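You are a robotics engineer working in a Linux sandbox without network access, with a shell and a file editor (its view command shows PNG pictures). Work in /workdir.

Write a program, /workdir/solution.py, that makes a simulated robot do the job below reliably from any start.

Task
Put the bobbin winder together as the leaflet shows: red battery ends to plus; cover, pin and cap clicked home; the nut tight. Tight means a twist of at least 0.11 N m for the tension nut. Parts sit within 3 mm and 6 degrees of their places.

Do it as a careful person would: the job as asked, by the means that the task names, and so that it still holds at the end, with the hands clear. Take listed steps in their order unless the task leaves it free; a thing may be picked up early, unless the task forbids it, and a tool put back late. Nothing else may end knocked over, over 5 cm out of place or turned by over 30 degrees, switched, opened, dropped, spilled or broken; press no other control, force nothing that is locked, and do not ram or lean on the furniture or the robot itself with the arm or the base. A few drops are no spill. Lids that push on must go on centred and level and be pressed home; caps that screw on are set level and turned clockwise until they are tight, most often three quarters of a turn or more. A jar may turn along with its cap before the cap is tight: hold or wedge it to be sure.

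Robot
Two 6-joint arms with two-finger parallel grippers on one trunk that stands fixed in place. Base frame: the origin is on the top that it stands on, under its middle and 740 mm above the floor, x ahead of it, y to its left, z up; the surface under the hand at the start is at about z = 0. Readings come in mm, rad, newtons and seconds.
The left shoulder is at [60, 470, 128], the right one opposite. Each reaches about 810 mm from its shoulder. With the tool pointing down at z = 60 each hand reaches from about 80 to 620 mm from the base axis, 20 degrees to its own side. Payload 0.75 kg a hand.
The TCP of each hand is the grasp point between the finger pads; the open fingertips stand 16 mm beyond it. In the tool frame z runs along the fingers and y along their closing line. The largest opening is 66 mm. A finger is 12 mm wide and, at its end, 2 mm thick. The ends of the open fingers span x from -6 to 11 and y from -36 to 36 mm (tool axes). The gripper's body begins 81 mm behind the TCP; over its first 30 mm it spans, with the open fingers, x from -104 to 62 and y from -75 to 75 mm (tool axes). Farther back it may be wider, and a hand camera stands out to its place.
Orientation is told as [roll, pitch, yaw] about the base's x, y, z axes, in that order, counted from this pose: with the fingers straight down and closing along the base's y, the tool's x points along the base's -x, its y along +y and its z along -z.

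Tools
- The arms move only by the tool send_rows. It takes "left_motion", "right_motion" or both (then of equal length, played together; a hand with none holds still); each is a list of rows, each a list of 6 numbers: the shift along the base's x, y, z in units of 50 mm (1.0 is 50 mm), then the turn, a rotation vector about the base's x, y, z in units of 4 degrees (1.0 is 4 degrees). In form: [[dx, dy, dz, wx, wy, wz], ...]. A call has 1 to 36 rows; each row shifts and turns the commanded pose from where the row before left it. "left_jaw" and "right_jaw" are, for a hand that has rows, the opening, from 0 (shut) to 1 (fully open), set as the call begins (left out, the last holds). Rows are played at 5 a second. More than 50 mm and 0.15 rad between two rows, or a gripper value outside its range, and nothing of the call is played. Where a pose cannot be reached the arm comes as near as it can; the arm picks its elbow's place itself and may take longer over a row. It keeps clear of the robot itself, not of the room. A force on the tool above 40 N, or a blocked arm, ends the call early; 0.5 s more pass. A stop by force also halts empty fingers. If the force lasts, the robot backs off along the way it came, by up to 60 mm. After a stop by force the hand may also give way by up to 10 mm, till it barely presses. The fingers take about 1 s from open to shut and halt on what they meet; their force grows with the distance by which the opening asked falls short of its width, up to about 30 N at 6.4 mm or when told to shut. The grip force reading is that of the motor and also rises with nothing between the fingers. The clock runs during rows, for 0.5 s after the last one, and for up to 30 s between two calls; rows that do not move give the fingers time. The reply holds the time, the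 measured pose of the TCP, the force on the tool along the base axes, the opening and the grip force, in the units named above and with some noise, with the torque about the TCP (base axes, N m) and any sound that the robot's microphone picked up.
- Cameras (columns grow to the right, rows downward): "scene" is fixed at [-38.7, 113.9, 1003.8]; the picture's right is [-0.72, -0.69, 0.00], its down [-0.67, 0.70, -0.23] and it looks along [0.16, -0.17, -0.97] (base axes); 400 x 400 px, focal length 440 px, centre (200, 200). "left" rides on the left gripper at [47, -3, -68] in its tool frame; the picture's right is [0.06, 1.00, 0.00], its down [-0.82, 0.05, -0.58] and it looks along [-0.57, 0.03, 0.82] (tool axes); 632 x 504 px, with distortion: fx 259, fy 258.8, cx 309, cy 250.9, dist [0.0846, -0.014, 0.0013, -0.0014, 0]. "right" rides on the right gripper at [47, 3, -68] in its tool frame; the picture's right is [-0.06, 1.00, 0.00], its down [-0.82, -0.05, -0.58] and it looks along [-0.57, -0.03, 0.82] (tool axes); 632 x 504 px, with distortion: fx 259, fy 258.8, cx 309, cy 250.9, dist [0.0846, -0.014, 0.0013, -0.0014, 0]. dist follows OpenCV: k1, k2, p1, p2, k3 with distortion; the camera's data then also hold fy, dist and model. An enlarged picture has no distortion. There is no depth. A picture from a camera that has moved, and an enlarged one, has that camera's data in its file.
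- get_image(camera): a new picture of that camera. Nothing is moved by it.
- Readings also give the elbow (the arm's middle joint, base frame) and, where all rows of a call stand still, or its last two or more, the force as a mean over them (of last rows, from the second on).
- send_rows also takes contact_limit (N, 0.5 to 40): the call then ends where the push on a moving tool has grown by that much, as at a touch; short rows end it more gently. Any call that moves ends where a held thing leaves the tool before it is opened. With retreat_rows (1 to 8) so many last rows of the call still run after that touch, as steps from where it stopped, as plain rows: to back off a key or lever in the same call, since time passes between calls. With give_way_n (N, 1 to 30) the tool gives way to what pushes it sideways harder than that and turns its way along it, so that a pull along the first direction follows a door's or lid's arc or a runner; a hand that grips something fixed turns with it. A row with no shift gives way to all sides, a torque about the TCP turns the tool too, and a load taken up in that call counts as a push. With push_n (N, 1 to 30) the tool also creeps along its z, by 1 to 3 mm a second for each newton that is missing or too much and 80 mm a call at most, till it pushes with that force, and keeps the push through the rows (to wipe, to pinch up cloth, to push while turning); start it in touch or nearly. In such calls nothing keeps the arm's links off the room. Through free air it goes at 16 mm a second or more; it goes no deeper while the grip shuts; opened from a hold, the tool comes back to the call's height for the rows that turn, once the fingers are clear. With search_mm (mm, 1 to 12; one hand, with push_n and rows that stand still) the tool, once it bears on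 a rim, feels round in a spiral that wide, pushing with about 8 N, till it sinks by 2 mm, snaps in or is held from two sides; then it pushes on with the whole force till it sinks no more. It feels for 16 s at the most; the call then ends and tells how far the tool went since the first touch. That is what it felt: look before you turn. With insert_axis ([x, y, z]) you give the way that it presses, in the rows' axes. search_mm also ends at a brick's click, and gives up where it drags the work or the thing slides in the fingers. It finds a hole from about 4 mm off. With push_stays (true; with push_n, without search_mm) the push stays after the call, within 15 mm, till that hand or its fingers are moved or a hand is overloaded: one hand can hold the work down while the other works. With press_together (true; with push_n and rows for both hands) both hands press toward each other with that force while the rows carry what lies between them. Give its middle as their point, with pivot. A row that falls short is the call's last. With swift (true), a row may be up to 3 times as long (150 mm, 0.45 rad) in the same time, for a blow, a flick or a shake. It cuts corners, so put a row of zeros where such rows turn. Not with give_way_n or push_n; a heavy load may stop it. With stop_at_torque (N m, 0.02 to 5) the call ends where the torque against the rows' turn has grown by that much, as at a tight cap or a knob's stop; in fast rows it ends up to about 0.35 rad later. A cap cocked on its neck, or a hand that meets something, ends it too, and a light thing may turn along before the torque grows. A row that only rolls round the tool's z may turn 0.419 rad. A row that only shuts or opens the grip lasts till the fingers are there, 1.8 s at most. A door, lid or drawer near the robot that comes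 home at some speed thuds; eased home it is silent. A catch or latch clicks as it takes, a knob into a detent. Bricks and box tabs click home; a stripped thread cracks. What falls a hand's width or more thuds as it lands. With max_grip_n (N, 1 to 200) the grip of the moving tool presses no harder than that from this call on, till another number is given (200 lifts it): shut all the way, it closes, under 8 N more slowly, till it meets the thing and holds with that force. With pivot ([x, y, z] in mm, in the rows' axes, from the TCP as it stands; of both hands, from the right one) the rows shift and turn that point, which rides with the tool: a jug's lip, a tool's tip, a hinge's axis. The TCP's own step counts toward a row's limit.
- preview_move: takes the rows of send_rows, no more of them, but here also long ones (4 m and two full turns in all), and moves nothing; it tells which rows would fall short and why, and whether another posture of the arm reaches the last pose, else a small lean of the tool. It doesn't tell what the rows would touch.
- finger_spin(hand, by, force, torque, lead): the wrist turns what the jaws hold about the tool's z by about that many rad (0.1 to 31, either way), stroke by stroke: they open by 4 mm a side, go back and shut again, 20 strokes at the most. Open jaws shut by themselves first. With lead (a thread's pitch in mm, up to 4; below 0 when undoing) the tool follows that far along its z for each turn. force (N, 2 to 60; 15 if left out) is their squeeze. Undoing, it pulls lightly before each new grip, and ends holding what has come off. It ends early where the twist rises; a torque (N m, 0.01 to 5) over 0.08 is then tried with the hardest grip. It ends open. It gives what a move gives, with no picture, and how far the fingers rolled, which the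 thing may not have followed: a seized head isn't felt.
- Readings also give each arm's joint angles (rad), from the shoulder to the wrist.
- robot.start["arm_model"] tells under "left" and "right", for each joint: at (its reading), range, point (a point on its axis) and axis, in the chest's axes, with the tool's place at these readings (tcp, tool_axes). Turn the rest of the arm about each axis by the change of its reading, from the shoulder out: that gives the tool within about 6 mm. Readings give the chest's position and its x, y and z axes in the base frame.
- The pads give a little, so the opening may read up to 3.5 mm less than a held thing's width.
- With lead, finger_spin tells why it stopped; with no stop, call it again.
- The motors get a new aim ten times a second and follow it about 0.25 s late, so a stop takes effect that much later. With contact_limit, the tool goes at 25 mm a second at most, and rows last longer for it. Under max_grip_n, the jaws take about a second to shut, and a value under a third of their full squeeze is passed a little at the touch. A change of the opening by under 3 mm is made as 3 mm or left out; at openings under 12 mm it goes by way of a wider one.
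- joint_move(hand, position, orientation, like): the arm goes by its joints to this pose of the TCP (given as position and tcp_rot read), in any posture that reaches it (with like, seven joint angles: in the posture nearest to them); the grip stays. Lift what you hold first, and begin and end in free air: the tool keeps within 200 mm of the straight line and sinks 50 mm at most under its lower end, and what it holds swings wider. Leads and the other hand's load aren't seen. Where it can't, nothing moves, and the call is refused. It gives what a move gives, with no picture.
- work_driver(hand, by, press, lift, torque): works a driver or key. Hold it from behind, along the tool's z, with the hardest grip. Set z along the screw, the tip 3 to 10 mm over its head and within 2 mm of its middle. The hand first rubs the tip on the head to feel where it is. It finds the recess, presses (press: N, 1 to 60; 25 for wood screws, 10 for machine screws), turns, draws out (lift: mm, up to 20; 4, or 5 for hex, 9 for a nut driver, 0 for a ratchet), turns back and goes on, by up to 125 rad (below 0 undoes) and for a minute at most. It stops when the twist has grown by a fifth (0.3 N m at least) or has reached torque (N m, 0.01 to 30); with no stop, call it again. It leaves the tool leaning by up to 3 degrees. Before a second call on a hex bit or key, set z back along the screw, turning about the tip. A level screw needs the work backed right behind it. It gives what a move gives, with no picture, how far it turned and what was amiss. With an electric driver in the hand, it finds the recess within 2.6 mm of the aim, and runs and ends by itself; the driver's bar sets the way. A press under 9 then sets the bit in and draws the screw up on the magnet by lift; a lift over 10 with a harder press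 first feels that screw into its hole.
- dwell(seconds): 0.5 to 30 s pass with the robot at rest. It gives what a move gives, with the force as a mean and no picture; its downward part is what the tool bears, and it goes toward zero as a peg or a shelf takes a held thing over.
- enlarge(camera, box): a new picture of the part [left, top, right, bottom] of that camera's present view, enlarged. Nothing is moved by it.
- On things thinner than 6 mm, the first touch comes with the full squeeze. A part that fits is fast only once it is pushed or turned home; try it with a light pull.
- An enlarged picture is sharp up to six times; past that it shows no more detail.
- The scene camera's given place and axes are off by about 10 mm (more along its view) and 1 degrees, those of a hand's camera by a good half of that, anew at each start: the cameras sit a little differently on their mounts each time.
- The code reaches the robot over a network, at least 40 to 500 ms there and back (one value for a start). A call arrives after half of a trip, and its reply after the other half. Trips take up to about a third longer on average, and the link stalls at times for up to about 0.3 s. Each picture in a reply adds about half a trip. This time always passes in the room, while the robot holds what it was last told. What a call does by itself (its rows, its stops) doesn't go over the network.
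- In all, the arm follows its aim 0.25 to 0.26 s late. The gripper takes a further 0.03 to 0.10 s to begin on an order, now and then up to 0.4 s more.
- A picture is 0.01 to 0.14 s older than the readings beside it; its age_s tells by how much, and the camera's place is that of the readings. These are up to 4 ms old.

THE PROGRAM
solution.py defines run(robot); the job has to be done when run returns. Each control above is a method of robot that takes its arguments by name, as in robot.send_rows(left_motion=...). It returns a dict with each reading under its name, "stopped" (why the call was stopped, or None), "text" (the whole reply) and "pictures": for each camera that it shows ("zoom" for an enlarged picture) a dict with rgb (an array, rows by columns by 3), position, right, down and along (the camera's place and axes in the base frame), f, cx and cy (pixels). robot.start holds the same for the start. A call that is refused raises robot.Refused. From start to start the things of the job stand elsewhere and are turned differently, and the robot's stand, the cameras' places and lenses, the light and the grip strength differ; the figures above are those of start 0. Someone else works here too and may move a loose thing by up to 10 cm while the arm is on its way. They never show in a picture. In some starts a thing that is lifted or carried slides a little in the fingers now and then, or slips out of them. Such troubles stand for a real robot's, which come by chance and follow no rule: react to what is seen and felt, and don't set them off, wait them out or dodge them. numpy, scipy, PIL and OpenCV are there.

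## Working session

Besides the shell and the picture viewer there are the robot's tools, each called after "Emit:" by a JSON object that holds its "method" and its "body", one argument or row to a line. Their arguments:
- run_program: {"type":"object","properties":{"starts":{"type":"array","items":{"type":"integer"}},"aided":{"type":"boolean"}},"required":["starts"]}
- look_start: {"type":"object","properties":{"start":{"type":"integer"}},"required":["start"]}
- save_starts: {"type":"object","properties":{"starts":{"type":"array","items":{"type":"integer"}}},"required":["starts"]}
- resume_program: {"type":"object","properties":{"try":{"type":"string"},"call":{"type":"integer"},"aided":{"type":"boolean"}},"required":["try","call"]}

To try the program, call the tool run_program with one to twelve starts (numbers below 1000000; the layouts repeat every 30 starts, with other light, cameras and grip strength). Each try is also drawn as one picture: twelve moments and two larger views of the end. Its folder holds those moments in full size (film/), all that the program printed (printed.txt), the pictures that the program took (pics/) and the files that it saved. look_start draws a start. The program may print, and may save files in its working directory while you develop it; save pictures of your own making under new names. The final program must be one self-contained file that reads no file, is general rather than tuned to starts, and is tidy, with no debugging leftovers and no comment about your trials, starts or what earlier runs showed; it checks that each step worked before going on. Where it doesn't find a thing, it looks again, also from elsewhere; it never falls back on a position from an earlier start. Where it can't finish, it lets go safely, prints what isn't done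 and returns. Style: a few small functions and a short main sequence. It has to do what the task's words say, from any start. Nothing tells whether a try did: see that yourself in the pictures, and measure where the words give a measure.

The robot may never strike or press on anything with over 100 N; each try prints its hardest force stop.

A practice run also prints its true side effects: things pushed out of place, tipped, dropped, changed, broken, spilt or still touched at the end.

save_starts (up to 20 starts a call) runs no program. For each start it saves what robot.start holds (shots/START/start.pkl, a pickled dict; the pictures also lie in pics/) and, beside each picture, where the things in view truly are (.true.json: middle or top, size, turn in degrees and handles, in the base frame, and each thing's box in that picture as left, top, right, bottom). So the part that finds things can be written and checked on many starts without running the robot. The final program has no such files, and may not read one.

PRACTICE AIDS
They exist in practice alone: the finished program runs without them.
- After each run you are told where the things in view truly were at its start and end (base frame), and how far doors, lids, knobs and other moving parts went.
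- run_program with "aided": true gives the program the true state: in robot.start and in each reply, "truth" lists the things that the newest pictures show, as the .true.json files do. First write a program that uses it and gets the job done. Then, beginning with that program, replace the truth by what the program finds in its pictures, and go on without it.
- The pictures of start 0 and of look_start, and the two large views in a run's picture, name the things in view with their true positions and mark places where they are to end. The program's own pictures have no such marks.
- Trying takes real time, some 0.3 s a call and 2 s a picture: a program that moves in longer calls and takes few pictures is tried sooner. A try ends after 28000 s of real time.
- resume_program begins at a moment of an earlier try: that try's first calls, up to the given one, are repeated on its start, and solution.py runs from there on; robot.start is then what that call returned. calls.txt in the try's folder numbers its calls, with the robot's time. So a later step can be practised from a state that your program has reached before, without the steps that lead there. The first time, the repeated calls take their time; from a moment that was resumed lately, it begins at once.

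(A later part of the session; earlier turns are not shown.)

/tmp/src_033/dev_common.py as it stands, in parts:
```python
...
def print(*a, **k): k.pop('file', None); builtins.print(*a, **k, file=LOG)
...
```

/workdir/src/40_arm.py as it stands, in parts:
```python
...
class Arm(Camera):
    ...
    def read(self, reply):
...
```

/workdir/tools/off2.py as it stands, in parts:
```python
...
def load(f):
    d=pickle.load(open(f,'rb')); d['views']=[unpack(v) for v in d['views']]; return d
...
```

View /tmp/m.png

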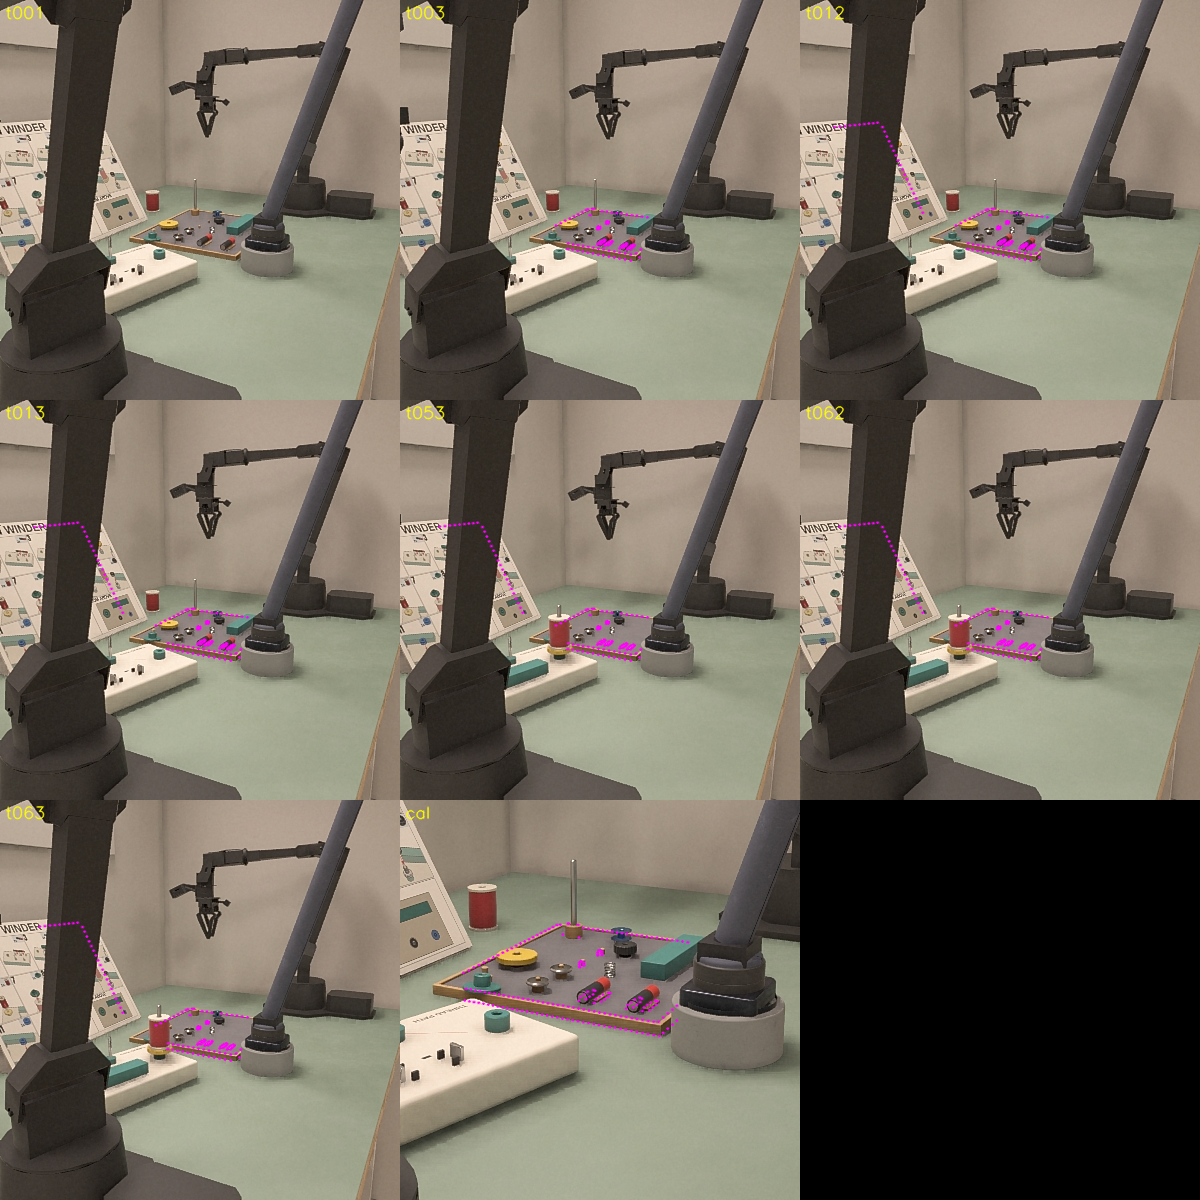

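```bash
cd /workdir; cat > /tmp/lf.py <<'E'
exec(open('/workdir/tools/off2.py').read())
import json,re
def truth(n):
    T={}
    for f in glob.glob(f'shots/{n%30}/pics/*.true.json'):
        j=json.load(open(f)); 
        for t in (j if isinstance(j,list) else j.get('things',j.get('truth'))): T[t['name']]=t
    return T
o=[]
for run in sorted(glob.glob('runs/03[0-36]_start*')):
    n=int(run.split('start')[1]); T=truth(n); ss=sorted(glob.glob(run+'/s0*.pkl'))
    if not ss: continue
    s=pickle.load(open(ss[0],'rb'))['things']; L=[t for k,t in T.items() if 'leaflet' in k]; tr=[t for k,t in T.items() if 'tray' in k]
    who=[l.split()[1] for l in open(run+'/log.txt') if l.startswith('search_large') and "('leaflet', [" in l][-1]
    if not L or not tr: o.append(f'{n}:?'); continue
    d=s['leaflet'][0][:2,3]-L[0]['centre'][:2]-(s['tray'][0][:2,3]-tr[0]['centre'][:2])
    o.append(f"{n}{who[0]}({d[0]:.0f},{d[1]:.0f})")
print(' '.join(o))
E
python /tmp/lf.py; grep -n "search_small\|measure . spool" runs/036_start91/log.txt | cut -c1-140 | head -30
```

```text
46s(9,-7) 47s(-3,5) 48s(-2,2) 49s(-4,5) 50s(1,-0) 51s(1,-1) 52s(-2,4) 53s(9,2) 54s(7,-8) 55s(-1,5) 56s(-1,2) 57s(1,3) 116s(0,1) 58s(1,-1) 59s(-0,2) 60s(0,0) 61s(-3,4) 72s(4,-4) 73s(-2,3) 74s(-1,5) 76s(-1,1) 80s(-0,-0) 85s(-1,2) 86s(-1,2) 106s(1,-1) 62s(11,-14) 63s(-1,3) 64s(6,-2) 65s(1,-1) 66s(5,-8) 67s(-2,1) 68s(0,-1) 69s(-3,6) 70s(0,-1) 71s(-1,5) 75s(0,-1) 102s(3,-4) 103s(-4,4) 77s(-1,2) 78s(-2,4) 79s(-3,4) 81s(5,-5) 82s(-2,4) 83s(1,-1) 84s(6,-7) 87s(1,2) 89s(3,-1) 90s(1,0) 100s(1,-2) 101s(-4,5) 104s(-3,5) 91s(-4,6) 92s(5,-3) 93s(-1,2) 94s(-3,6) 95s(3,-0) 96s(-1,1) 97s(2,-2) 98l(5,78) 99s(-1,3)
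33:search_small scene [('first battery', [213.0, -149.0, 8.0]), ('second battery', [158.0, -151.0, 8.0]), ('cover', [186.0, -257.0, 8.0]), (
34:search_small right [('spool', None)] t=151 cpu=49 call=103
35:search_small right [('spool', None)] t=163 cpu=51 call=113
36:search_small right [('spool', None)] t=177 cpu=52 call=122
37:search_small right [('spool', None)] t=185 cpu=53 call=133
38:search_small left [('spool', None)] t=199 cpu=59 call=156
39:search_small left [('spool', None)] t=215 cpu=60 call=168
40:search_small left [('spool', None)] t=226 cpu=62 call=179
41:search_small left [('spool', None)] t=242 cpu=63 call=186
42:search_small scene [('spool', None)] t=247 cpu=67 call=208
105:search_small scene [('spool', None)] t=522 cpu=87 call=379
106:search_small right [('spool', None)] t=537 cpu=90 call=396
107:search_small right [('spool', None)] t=549 cpu=92 call=406
108:search_small right [('spool', None)] t=564 cpu=93 call=415
109:search_small right [('spool', None)] t=571 cpu=95 call=427
110:search_small left [('spool', None)] t=586 cpu=99 call=450
111:search_small left [('spool', None)] t=601 cpu=101 call=463
112:  [045] measure l spool q=0.45 s=1.0 at (16.9,-224.1,-0.1) tilt 0.0 d=(-0.1,0.2,-0.1,0,0,0)
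113:search_small left [('spool', [17.0, -224.0, -0.0])] t=612 cpu=104 call=477
116:  [046] measure r spool q=0.42 s=1.0 at (12,-218.9,-0.1) tilt 0.0 d=(-4.9,5.2,0,0,0,0)
132:  [050] measure r spool q=0.66 s=0.9 at (266.4,-11.6,0) tilt 0.0 d=(-0.3,0,0,0,0,0)
136:  [051] measure l spool q=0.79 s=0.9 at (268.2,-11.8,0.3) tilt 0.0 d=(1.8,0.2,0.3,0,0,0)
173:  [062] measure l spool q=0.64 s=1.0 at (267.6,-9.8,0.7) tilt 0.0 d=(-1.1,1.8,0.4,0,0,0)
182:  [066] measure l spool q=0.63 s=1.0 at (352.2,143.9,56) tilt 0.3 d=(-1,0.8,0,0,-0.1,0)
```

```bash
cd /workdir; ls; wc -l src/*.py; cat tools/build.sh; cat tools/sub.py
```

```text
__pycache__
dev
pics
runs
shots
solution.py
src
start0
tools
view
  141 src/10_geometry.py
  104 src/20_things.py
  214 src/30_vision.py
  218 src/40_arm.py
  125 src/50_bench.py
  309 src/60_look.py
  187 src/70_plan.py
  310 src/80_handle.py
   89 src/90_main.py
  146 src/dev_common.py
    8 src/dev_full.py
   20 src/dev_t1.py
   13 src/dev_t2.py
   14 src/dev_t3.py
   18 src/dev_t4.py
   11 src/dev_t5.py
 1927 total
#!/bin/bash
# build.sh [dev tail]: joins src/[0-9]*.py (and the dev files) into solution.py
cd /workdir
if [ -n "$1" ]; then cat src/[0-9]*.py src/dev_common.py src/dev_$1.py > solution.py; else cat src/[0-9]*.py > solution.py; fi
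python -m py_compile solution.py && wc -l solution.py
def sub(f,a,b,n=1):
    f='/workdir/src/'+f; s=open(f).read(); assert a in s,(f,a); open(f,'w').write(s.replace(a,b) if n==0 else s.replace(a,b,n))
def between(f,a,b,new):
    f='/workdir/src/'+f; s=open(f).read(); i=s.index(a); j=s.index(b,i+1) if b else len(s); open(f,'w').write(s[:i]+new+s[j:])
```

```bash
cd /workdir; cat src/10_geometry.py src/20_things.py src/30_vision.py
```

```text
"""Puts the bobbin winder together.

The left arm does the fitting; the right arm passes it the parts that lie out of its reach.
Things are found and measured by fitting the outlines of convex models to the hand cameras'
pictures. Lengths are in mm and angles in rad, and poses are 4 x 4 matrices in the base frame.
"""
import itertools
from collections import namedtuple
from contextlib import suppress
from functools import cached_property, lru_cache

import cv2
import numpy as np
from numpy.linalg import inv, norm
from scipy.optimize import least_squares
from scipy.spatial import ConvexHull
from scipy.spatial.transform import Rotation

DEG = np.pi / 180


class Setback(Exception):
    """A step did not work out."""


# ---------------------------------------------------------------- geometry

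def shift(x=0, y=0, z=0):
    pose = np.eye(4)
    pose[:3, 3] = x, y, z
    return pose


def turn(x=0, y=0, z=0):
    pose = np.eye(4)
    pose[:3, :3] = cv2.Rodrigues(np.array([x, y, z], float))[0]
    return pose


def twist(six):
    """The pose made of a shift and a rotation vector."""
    return shift(*six[:3]) @ turn(*six[3:])


def change(start, end):
    """The shift and the rotation vector that lead from one pose to another."""
    spin = Rotation.from_matrix(end[:3, :3] @ start[:3, :3].T).as_rotvec()
    return np.r_[end[:3, 3] - start[:3, 3], spin]


def apply(pose, points):
    return np.asarray(points) @ pose[:3, :3].T + pose[:3, 3]


def yaw_of(pose):
    return np.arctan2(pose[1, 0], pose[0, 0])


def unit(vectors):
    return vectors / (norm(vectors, axis=-1, keepdims=True) + 1e-12)


def distance(points, point):
    ways = points - point
    return np.sqrt(np.einsum("ij,ij->i", ways, ways))


def grid(*axes):
    return np.stack(np.meshgrid(*axes, indexing="ij"), -1).reshape(-1, len(axes))


def span(reach, step):
    return np.arange(-(reach // step), reach // step + 1) * step


def square(reach, step):
    return grid(span(reach, step), span(reach, step), [0.0])


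def levelled(pose, height=0):
    return shift(*pose[:2, 3], height) @ turn(z=yaw_of(pose))


class Piece:
    """A convex piece of one colour; with no colour it only hides things and stands in the way."""

    def __init__(self, colour, corners):
        self.colour, self.corners = colour, np.array(corners, float)
        hull = ConvexHull(self.corners)
        self.planes, self.triangles = hull.equations, hull.simplices
        self.walls = np.unique(hull.equations.round(6), axis=0)
        self.middle = self.corners.mean(0)
        self.radius = norm(self.corners - self.middle, axis=1).max()
        face, k = np.nonzero(hull.neighbors > np.arange(len(hull.simplices))[:, None])
        self.edge_faces = np.c_[face, hull.neighbors[face, k]]
        self.edge_ends = np.c_[hull.simplices[face, (k + 1) % 3], hull.simplices[face, (k + 2) % 3]]

    def moved(self, pose):
        return Piece(self.colour, apply(pose, self.corners))

    def gap(self, points):
        return (points @ self.walls[:, :3].T + self.walls[:, 3]).max(1)

    def hit(self, eye, points):
        """Where the rays from eye (0) to points (1) enter the piece; infinite where they miss."""
        entry, rays = np.full(len(points), np.inf), points - eye
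        near = norm(np.cross(rays, self.middle - eye), axis=1) < self.radius * norm(rays, axis=1)
        if near.any():
            slope = rays[near] @ self.walls[:, :3].T + 1e-12
            cross = -(self.walls[:, :3] @ eye + self.walls[:, 3]) / slope
            first = np.where(slope < 0, cross, 0).max(1)
            entry[near] = np.where(first < np.where(slope > 0, cross, np.inf).min(1), first, np.inf)
        return entry

    @cached_property
    def cloud(self):
        """Points spread over the surface."""
        step, points = np.clip(self.radius / 18, 2, 9), []
        for a, b, c in self.corners[self.triangles]:
            n = int(max(norm(a - b), norm(b - c), norm(c - a)) / step * 1.5) + 2
            u = grid(*[np.linspace(0, 1, n)] * 2)
            points.append(a + u[u.sum(1) < 1.001] @ np.array([b - a, c - a]))
        points = np.vstack(points)
        return points[np.unique(np.round(points / step), axis=0, return_index=True)[1]]


def lathe(colour, profile, x=0, y=0):
    """A round piece with a profile of (radius, height) points."""
    around = np.arange(32) * np.pi / 16
    return Piece(colour, [(x + r * np.cos(a), y + r * np.sin(a), z) for r, z in profile for a in around])


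def drum(colour, radius, bottom, top, x=0, y=0, bevel=0):
    profile = [(radius - bevel, bottom), (radius, bottom + bevel), (radius, top - bevel), (radius - bevel, top)]
    return lathe(colour, sorted(set(profile)), x, y)


def box(colour, middle, size, bevel=0):
    rounding = unit(grid(*[(0, 1)] * 3)[1:])
    return Piece(colour, [np.add(middle, side * (np.divide(size, 2) - bevel + bevel * way))
                          for side in grid(*[(-1, 1)] * 3) for way in rounding])


# ---------------------------------------------------------------- the things and their places

DECK, TRAY_FLOOR = 36, 8
SOCKET, STUD, SPINDLE = (-80, 10), (-5, -34), (75, -34)
# The posts that parts are threaded on: the radius, the bevel, and how far the top may be off its place.
POSTS = {SOCKET: (3.7, 1.4, 5.3), STUD: (3, 1, 1.3), SPINDLE: (3, 1.2, 1.3)}
DOWN = turn(y=np.pi)


def bore(radius, z, colour="black"):
    return drum(colour, radius, z, z + 0.02)


def body_model():
    model = [box("white", (0, 0, DECK / 2), (240, 140, DECK), 4), drum("teal", 11, DECK, 50, *SOCKET),
             drum("teal", 10, DECK, 46, *STUD), drum("teal", 9, DECK, 46, *SPINDLE),
             lathe("metal", [(3, 46), (3, 82.5), (2, 84)], *STUD),
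             lathe("metal", [(3, 46), (3, 60.5), (2, 62)], *SPINDLE)]
    model += [box("black", (40 + x, 36 + y, DECK + 3.5), (5.8, 2.9, 7))
              for x in (-47, -8.8, 8.8, 47) for y in (-9.15, 9.15)]
    model += [box("metal", (40 + x, 36, DECK + 6), (4, 14, 12)) for x in (-55.8, 0, 55.8)]
    for x in (0, -55.8):
        model += [box("black", (x + 54.6, 16.1, DECK), (8.1, 3.5, 0.1))]
        model += [box("black", (x + 80.7, 13.8, DECK), size) for size in ((7.8, 2.7, 0.1), (2.7, 7.8, 0.1))]
    return model


def tray_model():
    model = [box(None, (0, 0, 3.95), (279, 259, 7.9)), drum("wood", 10.5, TRAY_FLOOR, 25, 100, 90)]
    for side in (-1, 1):
        model += [box("wood", (0, side * 128, 10), (280, 4, 4)), box("wood", (0, side * 130, 4), (280, 0.1, 8)),
                  box("wood", (side * 138, 0, 10), (4, 260, 4)), box("wood", (side * 140, 0, 4), (0.1, 260, 8))]
        model += [box("wood", (-90, y + side * 9, 9.5), (30, 4.8, 3)) for y in (-35, -90)]
    model += [drum("wood", 2.5, TRAY_FLOOR, 14, x, 25) for x in (0, 50)]
    stands = (-100, 90), (-35, 90), (-100, 25), (-50, 25), (100, 25)
    return model + [drum(None, *size, *stand) for size in ((8, TRAY_FLOOR, 14), (3, 14, 22)) for stand in stands]


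def leaflet_model():
    sheet = [(x, y + back, z) for x in (-210, 210) for y, z in ((-96, 0), (52, 265)) for back in (0, 2)]
    easel = [(x, y, z) for x in (-190, 190) for y, z in ((-85, 0), (94, 0), (45, 235))]
    return [Piece("white", sheet), Piece(None, easel)]


class Thing:
    """Something on the table. Its frame has the origin in the middle of its underside.

    A part is gripped across its width at the height bite, the fingertips going depth beyond that.
    """

    def __init__(self, name, model, width=0, bite=0, depth=0, symmetry="round", squeeze=25):
        self.name, self.model, self.symmetry = name, model, symmetry
        self.width, self.bite, self.depth, self.squeeze = width, bite, depth, squeeze
        self.corners = np.vstack([piece.corners for piece in model])
        self.height = self.corners[:, 2].max()
        self.pose = self.seat = None
        self.missed, self.aside = [], False

    @cached_property
    def cloud(self):
        return np.vstack([piece.cloud for piece in self.model])

    def width_in(self, hold):
        """The width between the fingers; a battery may also be held by its ends."""
        return np.ptp(self.corners[:, 0]) + 1 if self.symmetry == "roll" and abs(hold[0, 1]) > 0.7 else self.width


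def make_things():
    along_x = shift(z=7) @ turn(y=np.pi / 2)
    battery = [drum("black", 7, -25, 8).moved(along_x), drum("red", 7, 8, 24).moved(along_x)]
    disc = [lathe("metal", [(11.3, 0), (12.65, 2), (11.3, 4)]), bore(11.3, 4, "metal"), bore(4.1, 4.02, "metal")]
    spool = [drum("red", 17.8, 2.3, 53.7), drum("metal", 19, 0, 2.3), drum("metal", 19, 53.7, 56),
             bore(5.2, 56, "metal")]
    cap = [drum("teal", 20, 0, 4, bevel=0.6), drum("teal", 8.7, 4, 16, bevel=0.6), bore(4.1, 16)]
    nut = [drum("black", 13.1, 5, 15, bevel=0.5), drum(None, 9.5, 0, 5), bore(3.9, 15, "metal")]
    bobbin = [drum("blue", 12.7, 0, 1), drum(None, 6, 1, 10), drum("blue", 12.7, 10, 11), bore(3.8, 11)]
    things = [
        Thing("body", body_model(), symmetry=None), Thing("tray", tray_model(), symmetry=None),
        Thing("leaflet", leaflet_model(), symmetry=None),
        Thing("first battery", battery, 14, 7, 3.5, "roll"), Thing("second battery", battery, 14, 7, 3.5, "roll"),
        Thing("cover", [box("teal", (0, 0, 9.5), (123, 28.6, 19), 0.5)], 28.6, 13, 7, "half"),
        Thing("pin", [drum("metal", 3.7, 0, 98, bevel=1.4), bore(2.3, 98, "metal")], 7.4, 80, 10),
        Thing("rest", [drum("yellow", 23, 0, 7, bevel=0.8), bore(5.3, 7, "metal")], 46, 3.5, 5),
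        Thing("spool", spool, 37, 46, 10), Thing("cap", cap, 17.4, 11, 5),
        Thing("first disc", disc, 25, 2, 4), Thing("second disc", disc, 25, 2, 4),
        Thing("spring", [drum("metal", 6.2, 0, 14, bevel=0.5), bore(4.8, 14, "metal")], 12.6, 8, 5, squeeze=15),
        Thing("nut", nut, 26.6, 10, 5), Thing("bobbin", bobbin, 25.2, 5.5, 7)]
    return {thing.name: thing for thing in things}


TRAY_PLACES = {"first battery": (-90, -35, 8), "second battery": (-90, -90, 8), "cover": (50, -65, 8),
               "pin": (100, 90, 8), "rest": (-35, 90, 15), "cap": (-100, 90, 15), "first disc": (-100, 25, 16),
               "second disc": (-50, 25, 16), "spring": (0, 25, 8), "nut": (50, 25, 8), "bobbin": (100, 25, 14)}

# In the leaflet's order: the part's place on the body, how far above it the part meets the rim of its seat,
# and how far above it the part may stop before it is fastened or let go.
SEATS = {"first battery": ((12, 36, DECK), 12, 3), "second battery": ((68, 36, DECK), 12, 3),
         "cover": ((40, 36, DECK), 14, 3.5), "pin": ((*SOCKET, DECK), 14, 10), "rest": ((*SOCKET, 50), 84, 3.5),
         "spool": ((*SOCKET, 57), 77, 4), "cap": ((*SOCKET, 113), 21, 4), "first disc": ((*STUD, 46), 38, 3.5),
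         "second disc": ((*STUD, 50), 34, 12), "spring": ((*STUD, 54), 30, 4), "nut": ((*STUD, 68), 16, 9),
         "bobbin": ((*SPINDLE, 46), 16, 3.5)}
CLICKED, SCREWED = ("cover", "pin", "cap"), ("nut",)


# ---------------------------------------------------------------- fitting models to pictures

# Weights on log red, green and blue that tell a colour from what lies behind it; metal may be lighter or darker.
TINTS = {"teal": (-1, 0.5, 0.5), "yellow": (0.5, 0.5, -1), "red": (1, -0.5, -0.5), "blue": (-1, 0, 1),
         "wood": (1, 0, -1), "grey": (0.7, -1.4, 0.7), "black": (-0.2, -0.2, -0.2), "white": (0.6, 0, 0),
         "metal": (0, 0, 0)}


class View:
    """A picture with its lens; eye is the camera's pose, and screens are the (model, pose) that may hide things."""

    def __init__(self, picture):
        self.rgb = cv2.GaussianBlur(np.asarray(picture["rgb"], np.float32), (0, 0), 0.6)
        self.size = np.array(self.rgb.shape[1::-1])
        self.focal = np.array([picture["f"], picture.get("fy", picture["f"])])
        self.centre = np.array([picture["cx"], picture["cy"]]) - 0.5
        self.distortion = picture.get("dist", [0] * 5)
        self.eye, self.screens = np.eye(4), []

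    def project(self, points):
        local = (points - self.eye[:3, 3]) @ self.eye[:3, :3]
        x, y = np.moveaxis(np.clip(local[..., :2] / np.maximum(local[..., 2:], 1e-3), -1.6, 1.6), -1, 0)
        k1, k2, p1, p2, k3 = self.distortion
        r = x * x + y * y
        radial = 1 + r * (k1 + r * (k2 + r * k3))
        bent = [x * radial + 2 * p1 * x * y + p2 * (r + 2 * x * x), y * radial + 2 * p2 * x * y + p1 * (r + 2 * y * y)]
        return np.stack(bent, -1) * self.focal + self.centre

    def inside(self, pixels):
        return ((pixels > 3) & (pixels < self.size - 4)).all(-1)

    def sample(self, pixels):
        return cv2.remap(self.rgb, pixels.astype(np.float32), None, cv2.INTER_LINEAR, borderMode=cv2.BORDER_REPLICATE)

    def scale(self, point):
        """Pixels to the mm at that point."""
        return self.focal[0] / norm(point - self.eye[:3, 3])

    def shows(self, points):
        shown = self.inside(self.project(points))
        for model, pose in self.screens:
            back = inv(pose)
            eye, local = apply(back, self.eye[:3, 3]), apply(back, points)
            for piece in model:
                shown &= piece.hit(eye, local) > 1 - 0.7 / norm(local - eye, axis=1)
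        return shown


def silhouette(piece, eye, step):
    """Points along the outline of a piece, step rad apart as seen from eye, with their outward normals."""
    facing = piece.planes[:, :3] @ eye + piece.planes[:, 3] > 0
    rim = facing[piece.edge_faces[:, 0]] != facing[piece.edge_faces[:, 1]]
    if not rim.any():
        return np.zeros((0, 3)), np.zeros((0, 3))
    a, b = piece.corners[piece.edge_ends[rim].T]
    normals = np.cross(unit(a - eye), unit(b - eye))
    along = np.r_[0, np.cumsum(norm(normals, axis=1))]
    normals = unit(normals) * np.sign(((a - piece.middle) * normals).sum(1))[:, None]
    count = int(np.clip(along[-1] / step, 10, 300))
    at = (np.arange(count) + 0.5) / count * along[-1]
    k = np.searchsorted(along, at) - 1
    return a[k] + (b - a)[k] * ((at - along[k]) / np.diff(along)[k])[:, None], normals[k]


def outline(view, model, pose, step=4):
    """Rows of point, normal (both in the model's frame) and tint along those outlines that the model leaves open."""
    eye, rows = apply(inv(pose), view.eye[:3, 3]), []
    for index, piece in enumerate(model):
        if piece.colour:
            points, normals = silhouette(piece, eye, step / view.focal[0])
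            rows.append(np.c_[points, normals, np.tile([*TINTS[piece.colour], index], (len(points), 1))])
    rows = np.vstack(rows)
    beside = rows[:, :3] + 0.3 * rows[:, 3:6]
    colours = np.array([piece.colour for piece in model])[rows[:, 9].astype(int)]
    # A white wall seen at a grazing angle mirrors the table, so its foot does not show.
    shown = (colours != "white") | (rows[:, 2] > 6) | (np.abs(rows[:, 5]) > 0.27)
    for index, piece in enumerate(model):
        limit = np.where((colours == piece.colour) & (colours != "metal"), 1e9, 1 - 0.5 / norm(beside - eye, axis=1))
        shown &= (piece.hit(eye, beside) > limit) | (rows[:, 9] == index)
    return rows[shown, :9]


def across(view, rows, pose):
    """The outline's pixels and the outward directions there."""
    points, normals = apply(pose, rows[:, :3]), rows[:, 3:6] @ pose[:3, :3].T
    pixels = view.project(points)
    tangent = view.project(points + 0.05 * unit(np.cross(normals, points - view.eye[:3, 3]))) - pixels
    out = unit(tangent[:, ::-1] * (-1, 1))
    return pixels, out * np.sign(((view.project(points + 0.05 * normals) - pixels) * out).sum(1))[:, None]


def contrast(inner, outer, tints):
    """How well pairs of colours fit the inside and the outside of an outline."""
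    step = np.log((inner + 12) / (outer + 12))
    return np.where(tints.any(-1), (step * tints).sum(-1), 0.6 * np.abs(step.mean(-1)))


def find_edges(view, model, pose, reach):
    """For points of the outline: the best edge within reach pixels, its direction and its weight."""
    rows = outline(view, model, pose)
    rows = rows[view.shows(apply(pose, rows[:, :3] + 0.3 * rows[:, 3:6]))]
    if not len(rows):
        return None
    pixels, out = across(view, rows, pose)
    offsets = span(reach + 2, 0.5)
    colours = view.sample(pixels[:, None] + out[:, None] * offsets[:, None])
    slope, offsets = norm(colours[:, :-4] - colours[:, 4:], axis=2), offsets[3:-3]
    score = np.minimum(contrast(colours[:, 1:-5], colours[:, 5:-1], rows[:, None, 6:]), 0.25)
    score *= (slope[:, 1:-1] >= slope[:, :-2]) & (slope[:, 1:-1] > slope[:, 2:])
    score *= np.exp(-0.5 * (offsets / reach) ** 2)
    k, best = np.arange(len(rows)), score.argmax(1)
    a, b, c = (slope[k, best + i] for i in range(3))
    found = offsets[best] + np.clip(0.25 * (a - c) / np.minimum(a - 2 * b + c, -1e-6), -0.5, 0.5)
    return rows[:, :3], pixels + out * found[:, None], out, np.clip((score[k, best] - 0.02) / 0.08, 0, 1)


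def fit(views, model, guess, doubt, reaches=(10, 6, 4, 2, 2)):
    """Pulls the model onto the edges; doubt is how far guess may be off along and about the model's axes.

    Returns the pose, the share of the outline that lies on edges, and the fit's information matrix.
    """
    move, prior = np.zeros(6), np.diag(np.array(doubt, float) ** -2)
    for reach in reaches:
        found = [(view, *edges) for view in views if (edges := find_edges(view, model, guess @ twist(move), reach))]
        if sum(len(edges[1]) for edges in found) < 8:
            return guess, 0, prior

        def misses(six):
            pose = guess @ twist(six)
            return np.concatenate([((view.project(apply(pose, points)) - pixels) * out).sum(1)
                                   for view, points, pixels, out, _ in found])

        weights = np.concatenate([edges[4] for edges in found])
        for tight in 0.5 * 0.6 ** np.arange(4):
            miss = misses(move)
            slopes = np.stack([(misses(move + d) - miss) / 1e-4 for d in np.eye(6) * 1e-4], 1)
            trust = weights / (1 + (miss / (reach * tight + 0.4)) ** 2) ** 2
            information = slopes.T @ (slopes * trust[:, None]) + prior
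            move = move - np.linalg.solve(information, slopes.T @ (trust * miss) + prior @ move)
    near = np.abs(misses(move)) < max(1.2, 0.42 * views[-1].scale(guess[:3, 3]))
    return guess @ twist(move), (weights * near).mean(), information


def sweep(view, model, pose, shifts, gap, count=60):
    """Scores the model's outline, with colours taken gap mm to either side, at each shift from pose."""
    rows = outline(view, model, pose, max(2, min(12, 2 * view.scale(pose[:3, 3]))))
    rows = rows[np.linspace(0, len(rows) - 1, min(count, len(rows))).astype(int)]
    points, out = apply(pose, rows[:, :3]), across(view, rows, pose)[1] * max(1.2, gap * view.scale(pose[:3, 3]))
    pixels = view.project(points + shifts[:, None])
    score = contrast(view.sample(pixels - out), view.sample(pixels + out), rows[:, 6:])
    return (np.clip(score, -0.2, 0.25) * view.inside(pixels)).mean(1)


def candidates(view, model, poses, shifts, count, apart=8):
    """The likeliest poses among those given, each moved by any of a grid of shifts."""
    step, found = norm((shifts[1] - shifts[0])[:2]), []
    for pose in poses:
        scores = sweep(view, model, pose, shifts, 0.7 * step)
        for _ in range(max(2, count // len(poses))):
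            best = scores.argmax()
            found.append((scores[best], shift(*shifts[best]) @ pose))
            scores[norm(shifts - shifts[best], axis=1) < max(apart, 3 * step)] = -1
    return [pose for _, pose in sorted(found, key=lambda pair: -pair[0])[:count]]


def share_shown(view, model, pose):
    rows = outline(view, model, pose)
    return view.shows(apply(pose, rows[:, :3] + 0.3 * rows[:, 3:6])).mean()


def best_fit(view, model, guesses, doubt, reaches, pull=0):
    """The pose and the quality of the best fit from any of the guesses; each mm from the first guess costs pull."""
    def merit(pose, quality):
        return quality * share_shown(view, model, pose) - pull * norm((pose - guesses[0])[:3, 3])

    return max((fit([view], model, guess, doubt, reaches)[:2] for guess in guesses), key=lambda result: merit(*result))


def told_camera(picture):
    pose = shift(*picture["position"])
    pose[:3, :3] = Rotation.from_matrix(np.c_[picture["right"], picture["down"], picture["along"]]).as_matrix()
    return pose


class Camera:
    """The fixed camera, and what the hands' cameras share with it."""

    held = None

    def __init__(self, robot, name):
        self.robot, self.name = robot, name
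        self.plain = View(robot.start["pictures"][name])
        self.plain.eye = told_camera(robot.start["pictures"][name])

    def shoot(self, points):
        """A new picture, enlarged around these points if there are any."""
        if points is None:
            return self.robot.get_image(camera=self.name)["pictures"][self.name]
        pixels, size = self.plain.project(points), self.plain.size
        part = max((np.ptp(pixels, axis=0) / size).max(), self.plain.scale(points.mean(0)) / 4.5)
        half = size * np.clip(part, 1 / 6, 1) / 2
        middle = np.clip((pixels.min(0) + pixels.max(0)) / 2, half, size - half)
        corners = np.r_[middle - half, middle + half].round().astype(int).tolist()
        return self.robot.enlarge(camera=self.name, box=corners)["pictures"]["zoom"]

    def sees(self, points):
        return self.plain.inside(self.plain.project(points)).any()

    def picture(self, points=None):
        view = View(self.shoot(points))
        view.eye = self.plain.eye
        return view
```

```bash
cd /workdir; cat src/40_arm.py src/50_bench.py
```

```text
# ---------------------------------------------------------------- the arms

UPPER_ARM, FOREARM, HAND = np.array([59.55, 0, 300]), 300, 199.8
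PAD_X, TIP_Z, OPEN, ROOM = 2.5, 16, 66, 9
RIGHT_WALL = -545
LOWEST, HIGHEST = np.array([-60 * DEG, -1.2, 0.45, -2, 0.2, -3]), np.array([76.6 * DEG, 1.18, 2.95, 2, 2.15, 3])
SPARE = np.array([0.014, 0.05, 0.17, 0.1, 0.08, 0.1])
STIFFNESS = np.array([100, 120, 300, 45, 70, 40])
# Joint friction: how far the command leads a sliding joint, and a lead under which it only creeps.
LAG, CREEP = np.array([2, 0, 7, 3, 3.5, 1.5]) / 1000, np.array([2.4, 0, 5, 4, 5, 4]) / 1000


def fingertips(width):
    return grid((-2.6, 7.6), (-width / 2, width / 2), [TIP_Z])


def finger_model(width, colour="black", slack=0):
    tip = [(-2.6 - slack, 0.1 - slack, TIP_Z + slack), (7.6 + slack, 0.1 - slack, TIP_Z + slack),
           (-2.6 - slack, 1.6 + slack, TIP_Z + slack), (7.6 + slack, 1.6 + slack, TIP_Z + slack)]
    neck = [(-10.3 - slack, 2 - slack, -10), (12 + slack, 2 - slack, -10),
            (-8, 15.1 + slack, -10), (11.7 + slack, 15.1 + slack, -10)]
    root = [(-30, 3, -81), (25, 3, -81), (-25, 48, -81), (25, 48, -81)]
    return [Piece(shade, [(x, side * (width / 2 + y), z) for x, y, z in corners])
            for side in (-1, 1) for shade, corners in ((colour, tip + neck), (None, neck + root))]


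@lru_cache(None)
def hand_model(width):
    casing = [box(None, (-21, 0, -115), (166, 150, 68)), box(None, (0, 0, -195), (90, 90, 92))]
    return finger_model(width, None, 0.5) + casing


class Arm(Camera):
    """An arm with its hand and camera. Joint angles are as read; poses are true ones, by the calibration."""

    def __init__(self, robot, name):
        super().__init__(robot, name)
        self.side = 1 if name == "left" else -1
        self.shoulder = np.array([60, 470 * self.side, 128])
        self.errors = np.zeros(12)
        self.held, self.grip, self.tries = None, None, 0
        self.heard, self.mount, eye = "", np.eye(4), self.plain.eye
        self.read(robot.start)
        self.aim = self.joints
        self.mount = self.told_mount = inv(self.pose) @ eye

    def links(self, q):
        """The poses of the elbow, the wrist and the tool."""
        elbow = shift(*self.shoulder) @ turn(z=q[0]) @ turn(y=q[1]) @ shift(*UPPER_ARM) @ turn(y=q[2])
        wrist = elbow @ shift(z=FOREARM) @ turn(z=q[3]) @ turn(y=q[4]) @ turn(z=q[5])
        return elbow, wrist, wrist @ shift(z=HAND)

    def angles(self, tool):
        x, y, z = tool[:3, 3] - HAND * tool[:3, 2] - self.shoulder
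        upper, crook = norm(UPPER_ARM), np.arctan2(UPPER_ARM[0], UPPER_ARM[2])
        bend = np.arccos(np.clip((x * x + y * y + z * z - upper ** 2 - FOREARM ** 2) / (2 * upper * FOREARM), -1, 1))
        lean = np.arctan2(np.hypot(x, y), z) - np.arctan2(FOREARM * np.sin(bend), upper + FOREARM * np.cos(bend))
        w = (turn(z=np.arctan2(y, x)) @ turn(y=lean + bend)).T @ tool
        return np.array([np.arctan2(y, x), lean - crook, bend + crook, np.arctan2(w[1, 2], w[0, 2]),
                         np.arccos(np.clip(w[2, 2], -1, 1)), np.arctan2(w[2, 1], -w[2, 0])])

    def true_pose(self, q):
        return self.links(q + self.errors[:6])[2] @ twist(self.errors[6:])

    def solve(self, pose, spare=0):
        """The joint angles for a pose; None where the arm cannot take it with a share of SPARE left over."""
        q = self.angles(pose @ inv(twist(self.errors[6:]))) - self.errors[:6]
        inward = q * (-self.side, 1, 1, 1, 1, 1)
        in_range = ((LOWEST + spare * SPARE < inward) & (inward < HIGHEST - spare * SPARE)).all()
        return q if in_range and self.elbow_room(q) > -5 else None

    def elbow_room(self, q):
        """The gap between the elbow and the wall on the robot's right."""
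        return self.shoulder[1] + np.sin(q[0]) * (UPPER_ARM @ (np.cos(q[1]), 0, np.sin(q[1]))) - 50 - RIGHT_WALL

    def read(self, reply):
        self.reply = reply
        tool = shift(*reply[self.name + "_position"])
        tool[:3, :3] = Rotation.from_euler("xyz", reply[self.name + "_tcp_rot"]).as_matrix()
        self.joints = self.angles(tool @ DOWN)
        self.width, self.load = reply[self.name + "_width"], reply[self.name + "_force"][2]
        self.torque = -np.dot(reply[self.name + "_wrist_torque"], (tool @ DOWN)[:3, 2])
        self.plain.eye = self.pose @ self.mount
        self.heard += "".join(line for line in reply["text"].splitlines() if line.startswith("heard"))

    @property
    def pose(self):
        return self.true_pose(self.joints)

    def friction(self, q):
        """The command's offset that bears the arm's weight, and the leads that slide and creep each joint."""
        reach = norm(self.links(q)[1][:2, 3] - self.shoulder[:2])
        band = np.eye(6)[1] * (0.0065 + 2.5e-5 * reach)
        return np.array([0, -4.7e-5 * reach, -0.0065, 0, 0.0005, 0]), LAG + band, CREEP + 0.6 * band

    def leading(self, q, motion):
        weight, lag, _ = self.friction(q)
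        return q + weight + lag * np.clip(motion / 0.004, -1, 1)

    def send(self, aims, opening=None, **options):
        """Commands these joint angles, a row each."""
        rows = []
        for a, b in zip([self.aim, *aims], aims):
            step = change(self.links(a)[2], self.links(b)[2])
            count = int(max(norm(step[:3]) / 45, norm(step[3:]) / (0.41 if (a[:5] == b[:5]).all() else 0.14))) + 1
            rows += [(step / count / np.repeat([50, 4 * DEG], 3)).tolist()] * count
        if opening is not None:
            options[self.name + "_jaw"] = float(np.clip(opening / OPEN, 0, 1))
        for first in range(0, len(rows), 36):
            try:
                self.read(self.robot.send_rows(**{self.name + "_motion": rows[first:first + 36]}, **options))
            except self.robot.Refused as refusal:
                raise Setback(f"the {self.name} arm refused a move ({refusal})") from refusal
            if self.reply["stopped"] or "short" in self.reply["text"]:
                self.aim = self.joints
                raise Setback(f"the {self.name} arm was stopped")
        self.aim = aims[-1]

    def follow(self, path, opening=None, **options):
        """Takes the joints along a path, the command leading each by its friction."""
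        aims = [self.leading(q, (q - before) * len(path)) for before, q in zip([self.joints, *path], path)]
        self.send(aims + aims[-1:], opening, **options)

    def line(self, start, goal, step):
        """The joint path of a straight move, or None."""
        move = change(start, goal)
        count = int(max(norm(move[:3]) / step, norm(move[3:]) / 0.08)) + 1
        path = [self.solve(shift(*start[:3, 3] + part[:3]) @ turn(*part[3:]) @ shift(*-start[:3, 3]) @ start)
                for part in np.linspace(0, move, count + 1)[1:]]
        return None if any(q is None for q in path) else path

    def move(self, goal, step=8, opening=None, **options):
        path = self.line(self.pose, goal, step)
        if path is None:
            raise Setback(f"the {self.name} arm cannot go straight there")
        self.follow(path, opening, **options)

    def rise(self, height):
        """Goes straight up by that much, or as far as the arm can."""
        for share in 1, 0.8, 0.6, 0.4, 0.2:
            if path := self.line(self.pose, shift(z=share * height) @ self.pose, 5):
                return self.follow(path)

    def rest(self, rows=1, opening=None, **options):
        """Holds still with no push, while the jaws move."""
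        self.send([self.joints + self.friction(self.joints)[0]] * rows, opening, **options)

    def settle(self, goal, point, within=0.4):
        """Brings a point of the tool to where it is at goal; joints that are far off slide, the others creep."""
        target = self.solve(goal)
        for _ in range(0 if target is None else 8):
            off = change(self.pose @ shift(*point), goal @ shift(*point))
            if norm(off[:2]) < within and abs(off[2]) < 2 and norm(off[3:]) < 0.015:
                break
            miss = target - self.joints
            weight, lag, creep = self.friction(self.joints)
            lead = np.where(np.abs(miss) > 0.004, miss + lag * np.sign(miss), creep * np.clip(miss / 0.001, -1, 1))
            self.send([self.joints + weight + lead] * 5)

    def lower(self, goal, point, stops, free=np.inf, force=7):
        """Goes down toward goal, pausing at the heights in stops, till something bears the hand; tells if it did.

        Above the height free it steers so that a point of the tool comes straight down.
        """
        height, steer, idle = change(goal, self.pose)[2], np.zeros(2), self.load
        for stop, limit in np.broadcast(stops, force):
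            if stop > min(height, change(goal, self.pose)[2]) - 0.5:
                continue
            path = self.line(shift(*steer, height) @ goal, shift(*steer, stop) @ goal, 2.01)
            if path is None:
                raise Setback(f"the {self.name} arm cannot go straight down there")
            motion = self.angles(shift(z=stop - 12) @ goal) - self.angles(shift(z=stop) @ goal)
            self.send([self.leading(q, motion) for q in path])
            height, off = stop, change(goal @ shift(*point), self.pose @ shift(*point))
            if stop > free:
                steer, idle = np.clip(steer - 0.7 * off[:2], -2.5, 2.5), self.load
            elif self.load - idle > limit:
                return True
        return False

    def press(self, goal, point, force):
        """Pushes straight down above goal, ever harder till the load passes force or a catch is heard."""
        for push in range(7, 32, 2):
            if self.heard or self.load > force:
                break
            level = shift(z=change(goal, self.pose)[2] - 0.5) @ goal
            q = self.angles(level @ inv(twist(self.errors[6:]))) - self.errors[:6]
            sink = [(apply(self.true_pose(q) - self.true_pose(q + d), point))[2] / 0.1 for d in np.eye(6) * 1e-4]
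            motion = self.angles(shift(z=-12) @ level) - self.angles(level)
            aim = self.leading(q, motion) + push * np.array(sink) / STIFFNESS
            self.send(list(np.linspace(self.aim, aim, 4)[1:]) + [aim])

    def roll(self, angle, pace=0.4, **options):
        """Turns the last joint alone to that angle, by pace a row; tells if it got there."""
        count = int(abs(angle - self.aim[5]) / pace) + 1
        try:
            self.send([np.r_[self.aim[:5], a] for a in np.linspace(self.aim[5], angle, count + 1)[1:]], **options)
        except Setback:
            return False
        return True

    def anchor(self):
        """The robot's commanded pose drifts from the one reckoned here; a joint move sets it anew."""
        tool = self.links(self.aim)[2]
        with suppress(self.robot.Refused):
            self.read(self.robot.joint_move(
                hand=self.name, position=tool[:3, 3].tolist(), like=self.reply[self.name + "_joint angles"],
                orientation=Rotation.from_matrix((tool @ DOWN)[:3, :3]).as_euler("xyz").tolist()))

    def picture(self, points=None):
        picture = self.shoot(points)
        view = View(picture)
        self.joints = view.joints = self.angles(told_camera(picture) @ inv(self.told_mount))
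        view.eye = self.pose @ self.mount
        view.screens = [(hand_model(round(self.width))[:4], self.pose)]
        return view


# ---------------------------------------------------------------- what stands where, and ways around it

# The robot's trunk with its leaning mast and its head, and the arms' feet.
FRAME = [drum(None, 50, 0, 70), drum(None, 42, 70, 135), box(None, (-120, 0, 642), (84, 106, 76)),
         Piece(None, np.r_[drum(None, 26, 100, 101).corners, drum(None, 26, 630, 631, -172).corners]),
         drum(None, 85, 0, 200, 60, -470), drum(None, 85, 0, 200, 60, 470)]


class Bench:
    """The two arms and what is known of the things."""

    def __init__(self, robot):
        self.scene, self.left, self.right = Camera(robot, "scene"), Arm(robot, "left"), Arm(robot, "right")
        self.arms, self.things = (self.left, self.right), make_things()
        self.body, self.tray, self.leaflet = (self.things[name] for name in ("body", "tray", "leaflet"))
        self.parts = [self.things[name] for name in SEATS]
        self.sightings, self.leans = [], {}
        self.random, self.variety, self.shaken = np.random.default_rng(0), 0, False

    def standing(self, *but):
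        """The things whose place is known and that are in no hand."""
        return [t for t in self.things.values()
                if t.pose is not None and t not in (self.left.held, self.right.held, *but)]

    def loose(self):
        """The parts that are neither fitted nor in a hand."""
        return [part for part in self.parts if part.seat is None and part not in (self.left.held, self.right.held)]

    def cloud(self, *but):
        return np.vstack([piece.cloud for piece in FRAME] + [apply(t.pose, t.cloud) for t in self.standing(*but)])

    def floor(self, points):
        """The height of the flat surface under each point."""
        height = np.zeros(len(points))
        for thing, half, level in (self.tray, (140, 130), TRAY_FLOOR), (self.body, (120, 70), DECK):
            if thing.pose is not None:
                height[(np.abs(apply(inv(thing.pose), points)[:, :2]) < half).all(1)] = level
        return height

    def put(self, thing, pose):
        """Notes a thing's new pose; the fitted parts go with the body."""
        thing.pose = pose
        for part in self.parts:
            if part.seat is not None and thing is self.body:
                part.pose = None if pose is None else pose @ part.seat

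    def lose(self, thing, why):
        """Notes that the thing is not where it was taken to be, and returns the setback to raise."""
        thing.missed.append(thing.pose)
        self.put(thing, None)
        return Setback(f"the {thing.name} {why}")

    def clearance(self, arm, tool, cloud, opening=None):
        """The least gap between the room and the hand with its load; given an opening, for the bare hand at work."""
        shapes = [(hand_model(round(opening or arm.width)), tool)]
        shapes += [(arm.held.model, tool @ arm.grip)] if arm.held and not opening else []
        back_wall = 590 if self.leaflet.pose is None else self.leaflet.pose[0, 3] + 105
        gap = min(30, 3 * arm.elbow_room(arm.angles(tool)))
        for model, pose in shapes:
            local = apply(inv(pose), cloud[distance(cloud, pose[:3, 3]) < 260])
            for piece in model:
                corners, near = apply(pose, piece.corners), local[distance(local, piece.middle) < piece.radius + 30]
                above_table = corners[piece.corners[:, 2] < (0 if opening else np.inf), 2].min()
                gap = min(gap, above_table, back_wall - corners[:, 0].max(), corners[:, 1].min() - RIGHT_WALL,
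                          piece.gap(near).min() if len(near) else 30)
        return gap


def raised(arm, q, height):
    """Joint angles with the hand about so much higher."""
    lifted = arm.solve(shift(z=height) @ arm.true_pose(q))
    return q - np.eye(6)[1] * height / 450 if lifted is None else lifted


def route(bench, arm, goal):
    """A clear joint path from where the arm is to the joint angles goal."""
    cloud, start = bench.cloud(), arm.joints
    ends = arm.true_pose(start), arm.true_pose(goal)
    rooms = [(tool[:3, 3], min(bench.clearance(arm, tool, cloud), 20) - 4) for tool in ends]

    def clear(q):
        tool = arm.true_pose(q)
        needed = min(18, *[room + 0.15 * norm(tool[:3, 3] - end) for end, room in rooms])
        return bench.clearance(arm, tool, cloud) > needed

    def path_by(stops):
        path = []
        for a, b in zip([start, *stops], [*stops, goal]):
            count = int(max(np.abs((b - a) / (0.06, 0.06, 0.07, 0.1, 0.1, 0.12))) + 1)
            path += list(np.linspace(a, b, count + 1)[1:])
        return path if all(clear(q) for q in path[1::2] + path[::2]) else None

    for up, down in (0, 0), (40, 40), (90, 40), (40, 90), (90, 90), (150, 90), (90, 150), (150, 150):
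        if path := path_by([raised(arm, q, height) for q, height in ((start, up), (goal, down)) if height]):
            return path
    for _ in range(400):
        heading, reach, height, yaw = bench.random.uniform((0.2, 280, 160, -2), (1.3, 480, 300, 2))
        above = shift(*arm.shoulder[:2], height) @ turn(z=-arm.side * heading) @ shift(reach)
        over = arm.solve(above @ turn(z=yaw) @ DOWN)
        first, last = (arm.solve(shift(*bench.random.uniform((-110, -80, 20), (30, 80, 130))) @ arm.true_pose(q))
                       for q in (start, goal))
        if path := path_by([q for q in (first, over, last) if q is not None and bench.random.random() < 0.8]):
            return path
    raise Setback(f"no clear way for the {arm.name} arm")


def travel(bench, arm, pose, opening=None):
    goal = arm.solve(pose)
    if goal is None:
        raise Setback(f"out of the {arm.name} arm's reach")
    arm.follow(route(bench, arm, goal), opening)
    arm.anchor()


def park(bench, arm):
    pose = shift(330, 400 * arm.side, 210) @ turn(z=-0.3 * arm.side) @ DOWN
    if norm(arm.pose[:3, 3] - pose[:3, 3]) > 40:
        travel(bench, arm, pose)


def park_both(bench):
    for arm in bench.arms:
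        park(bench, arm)
```

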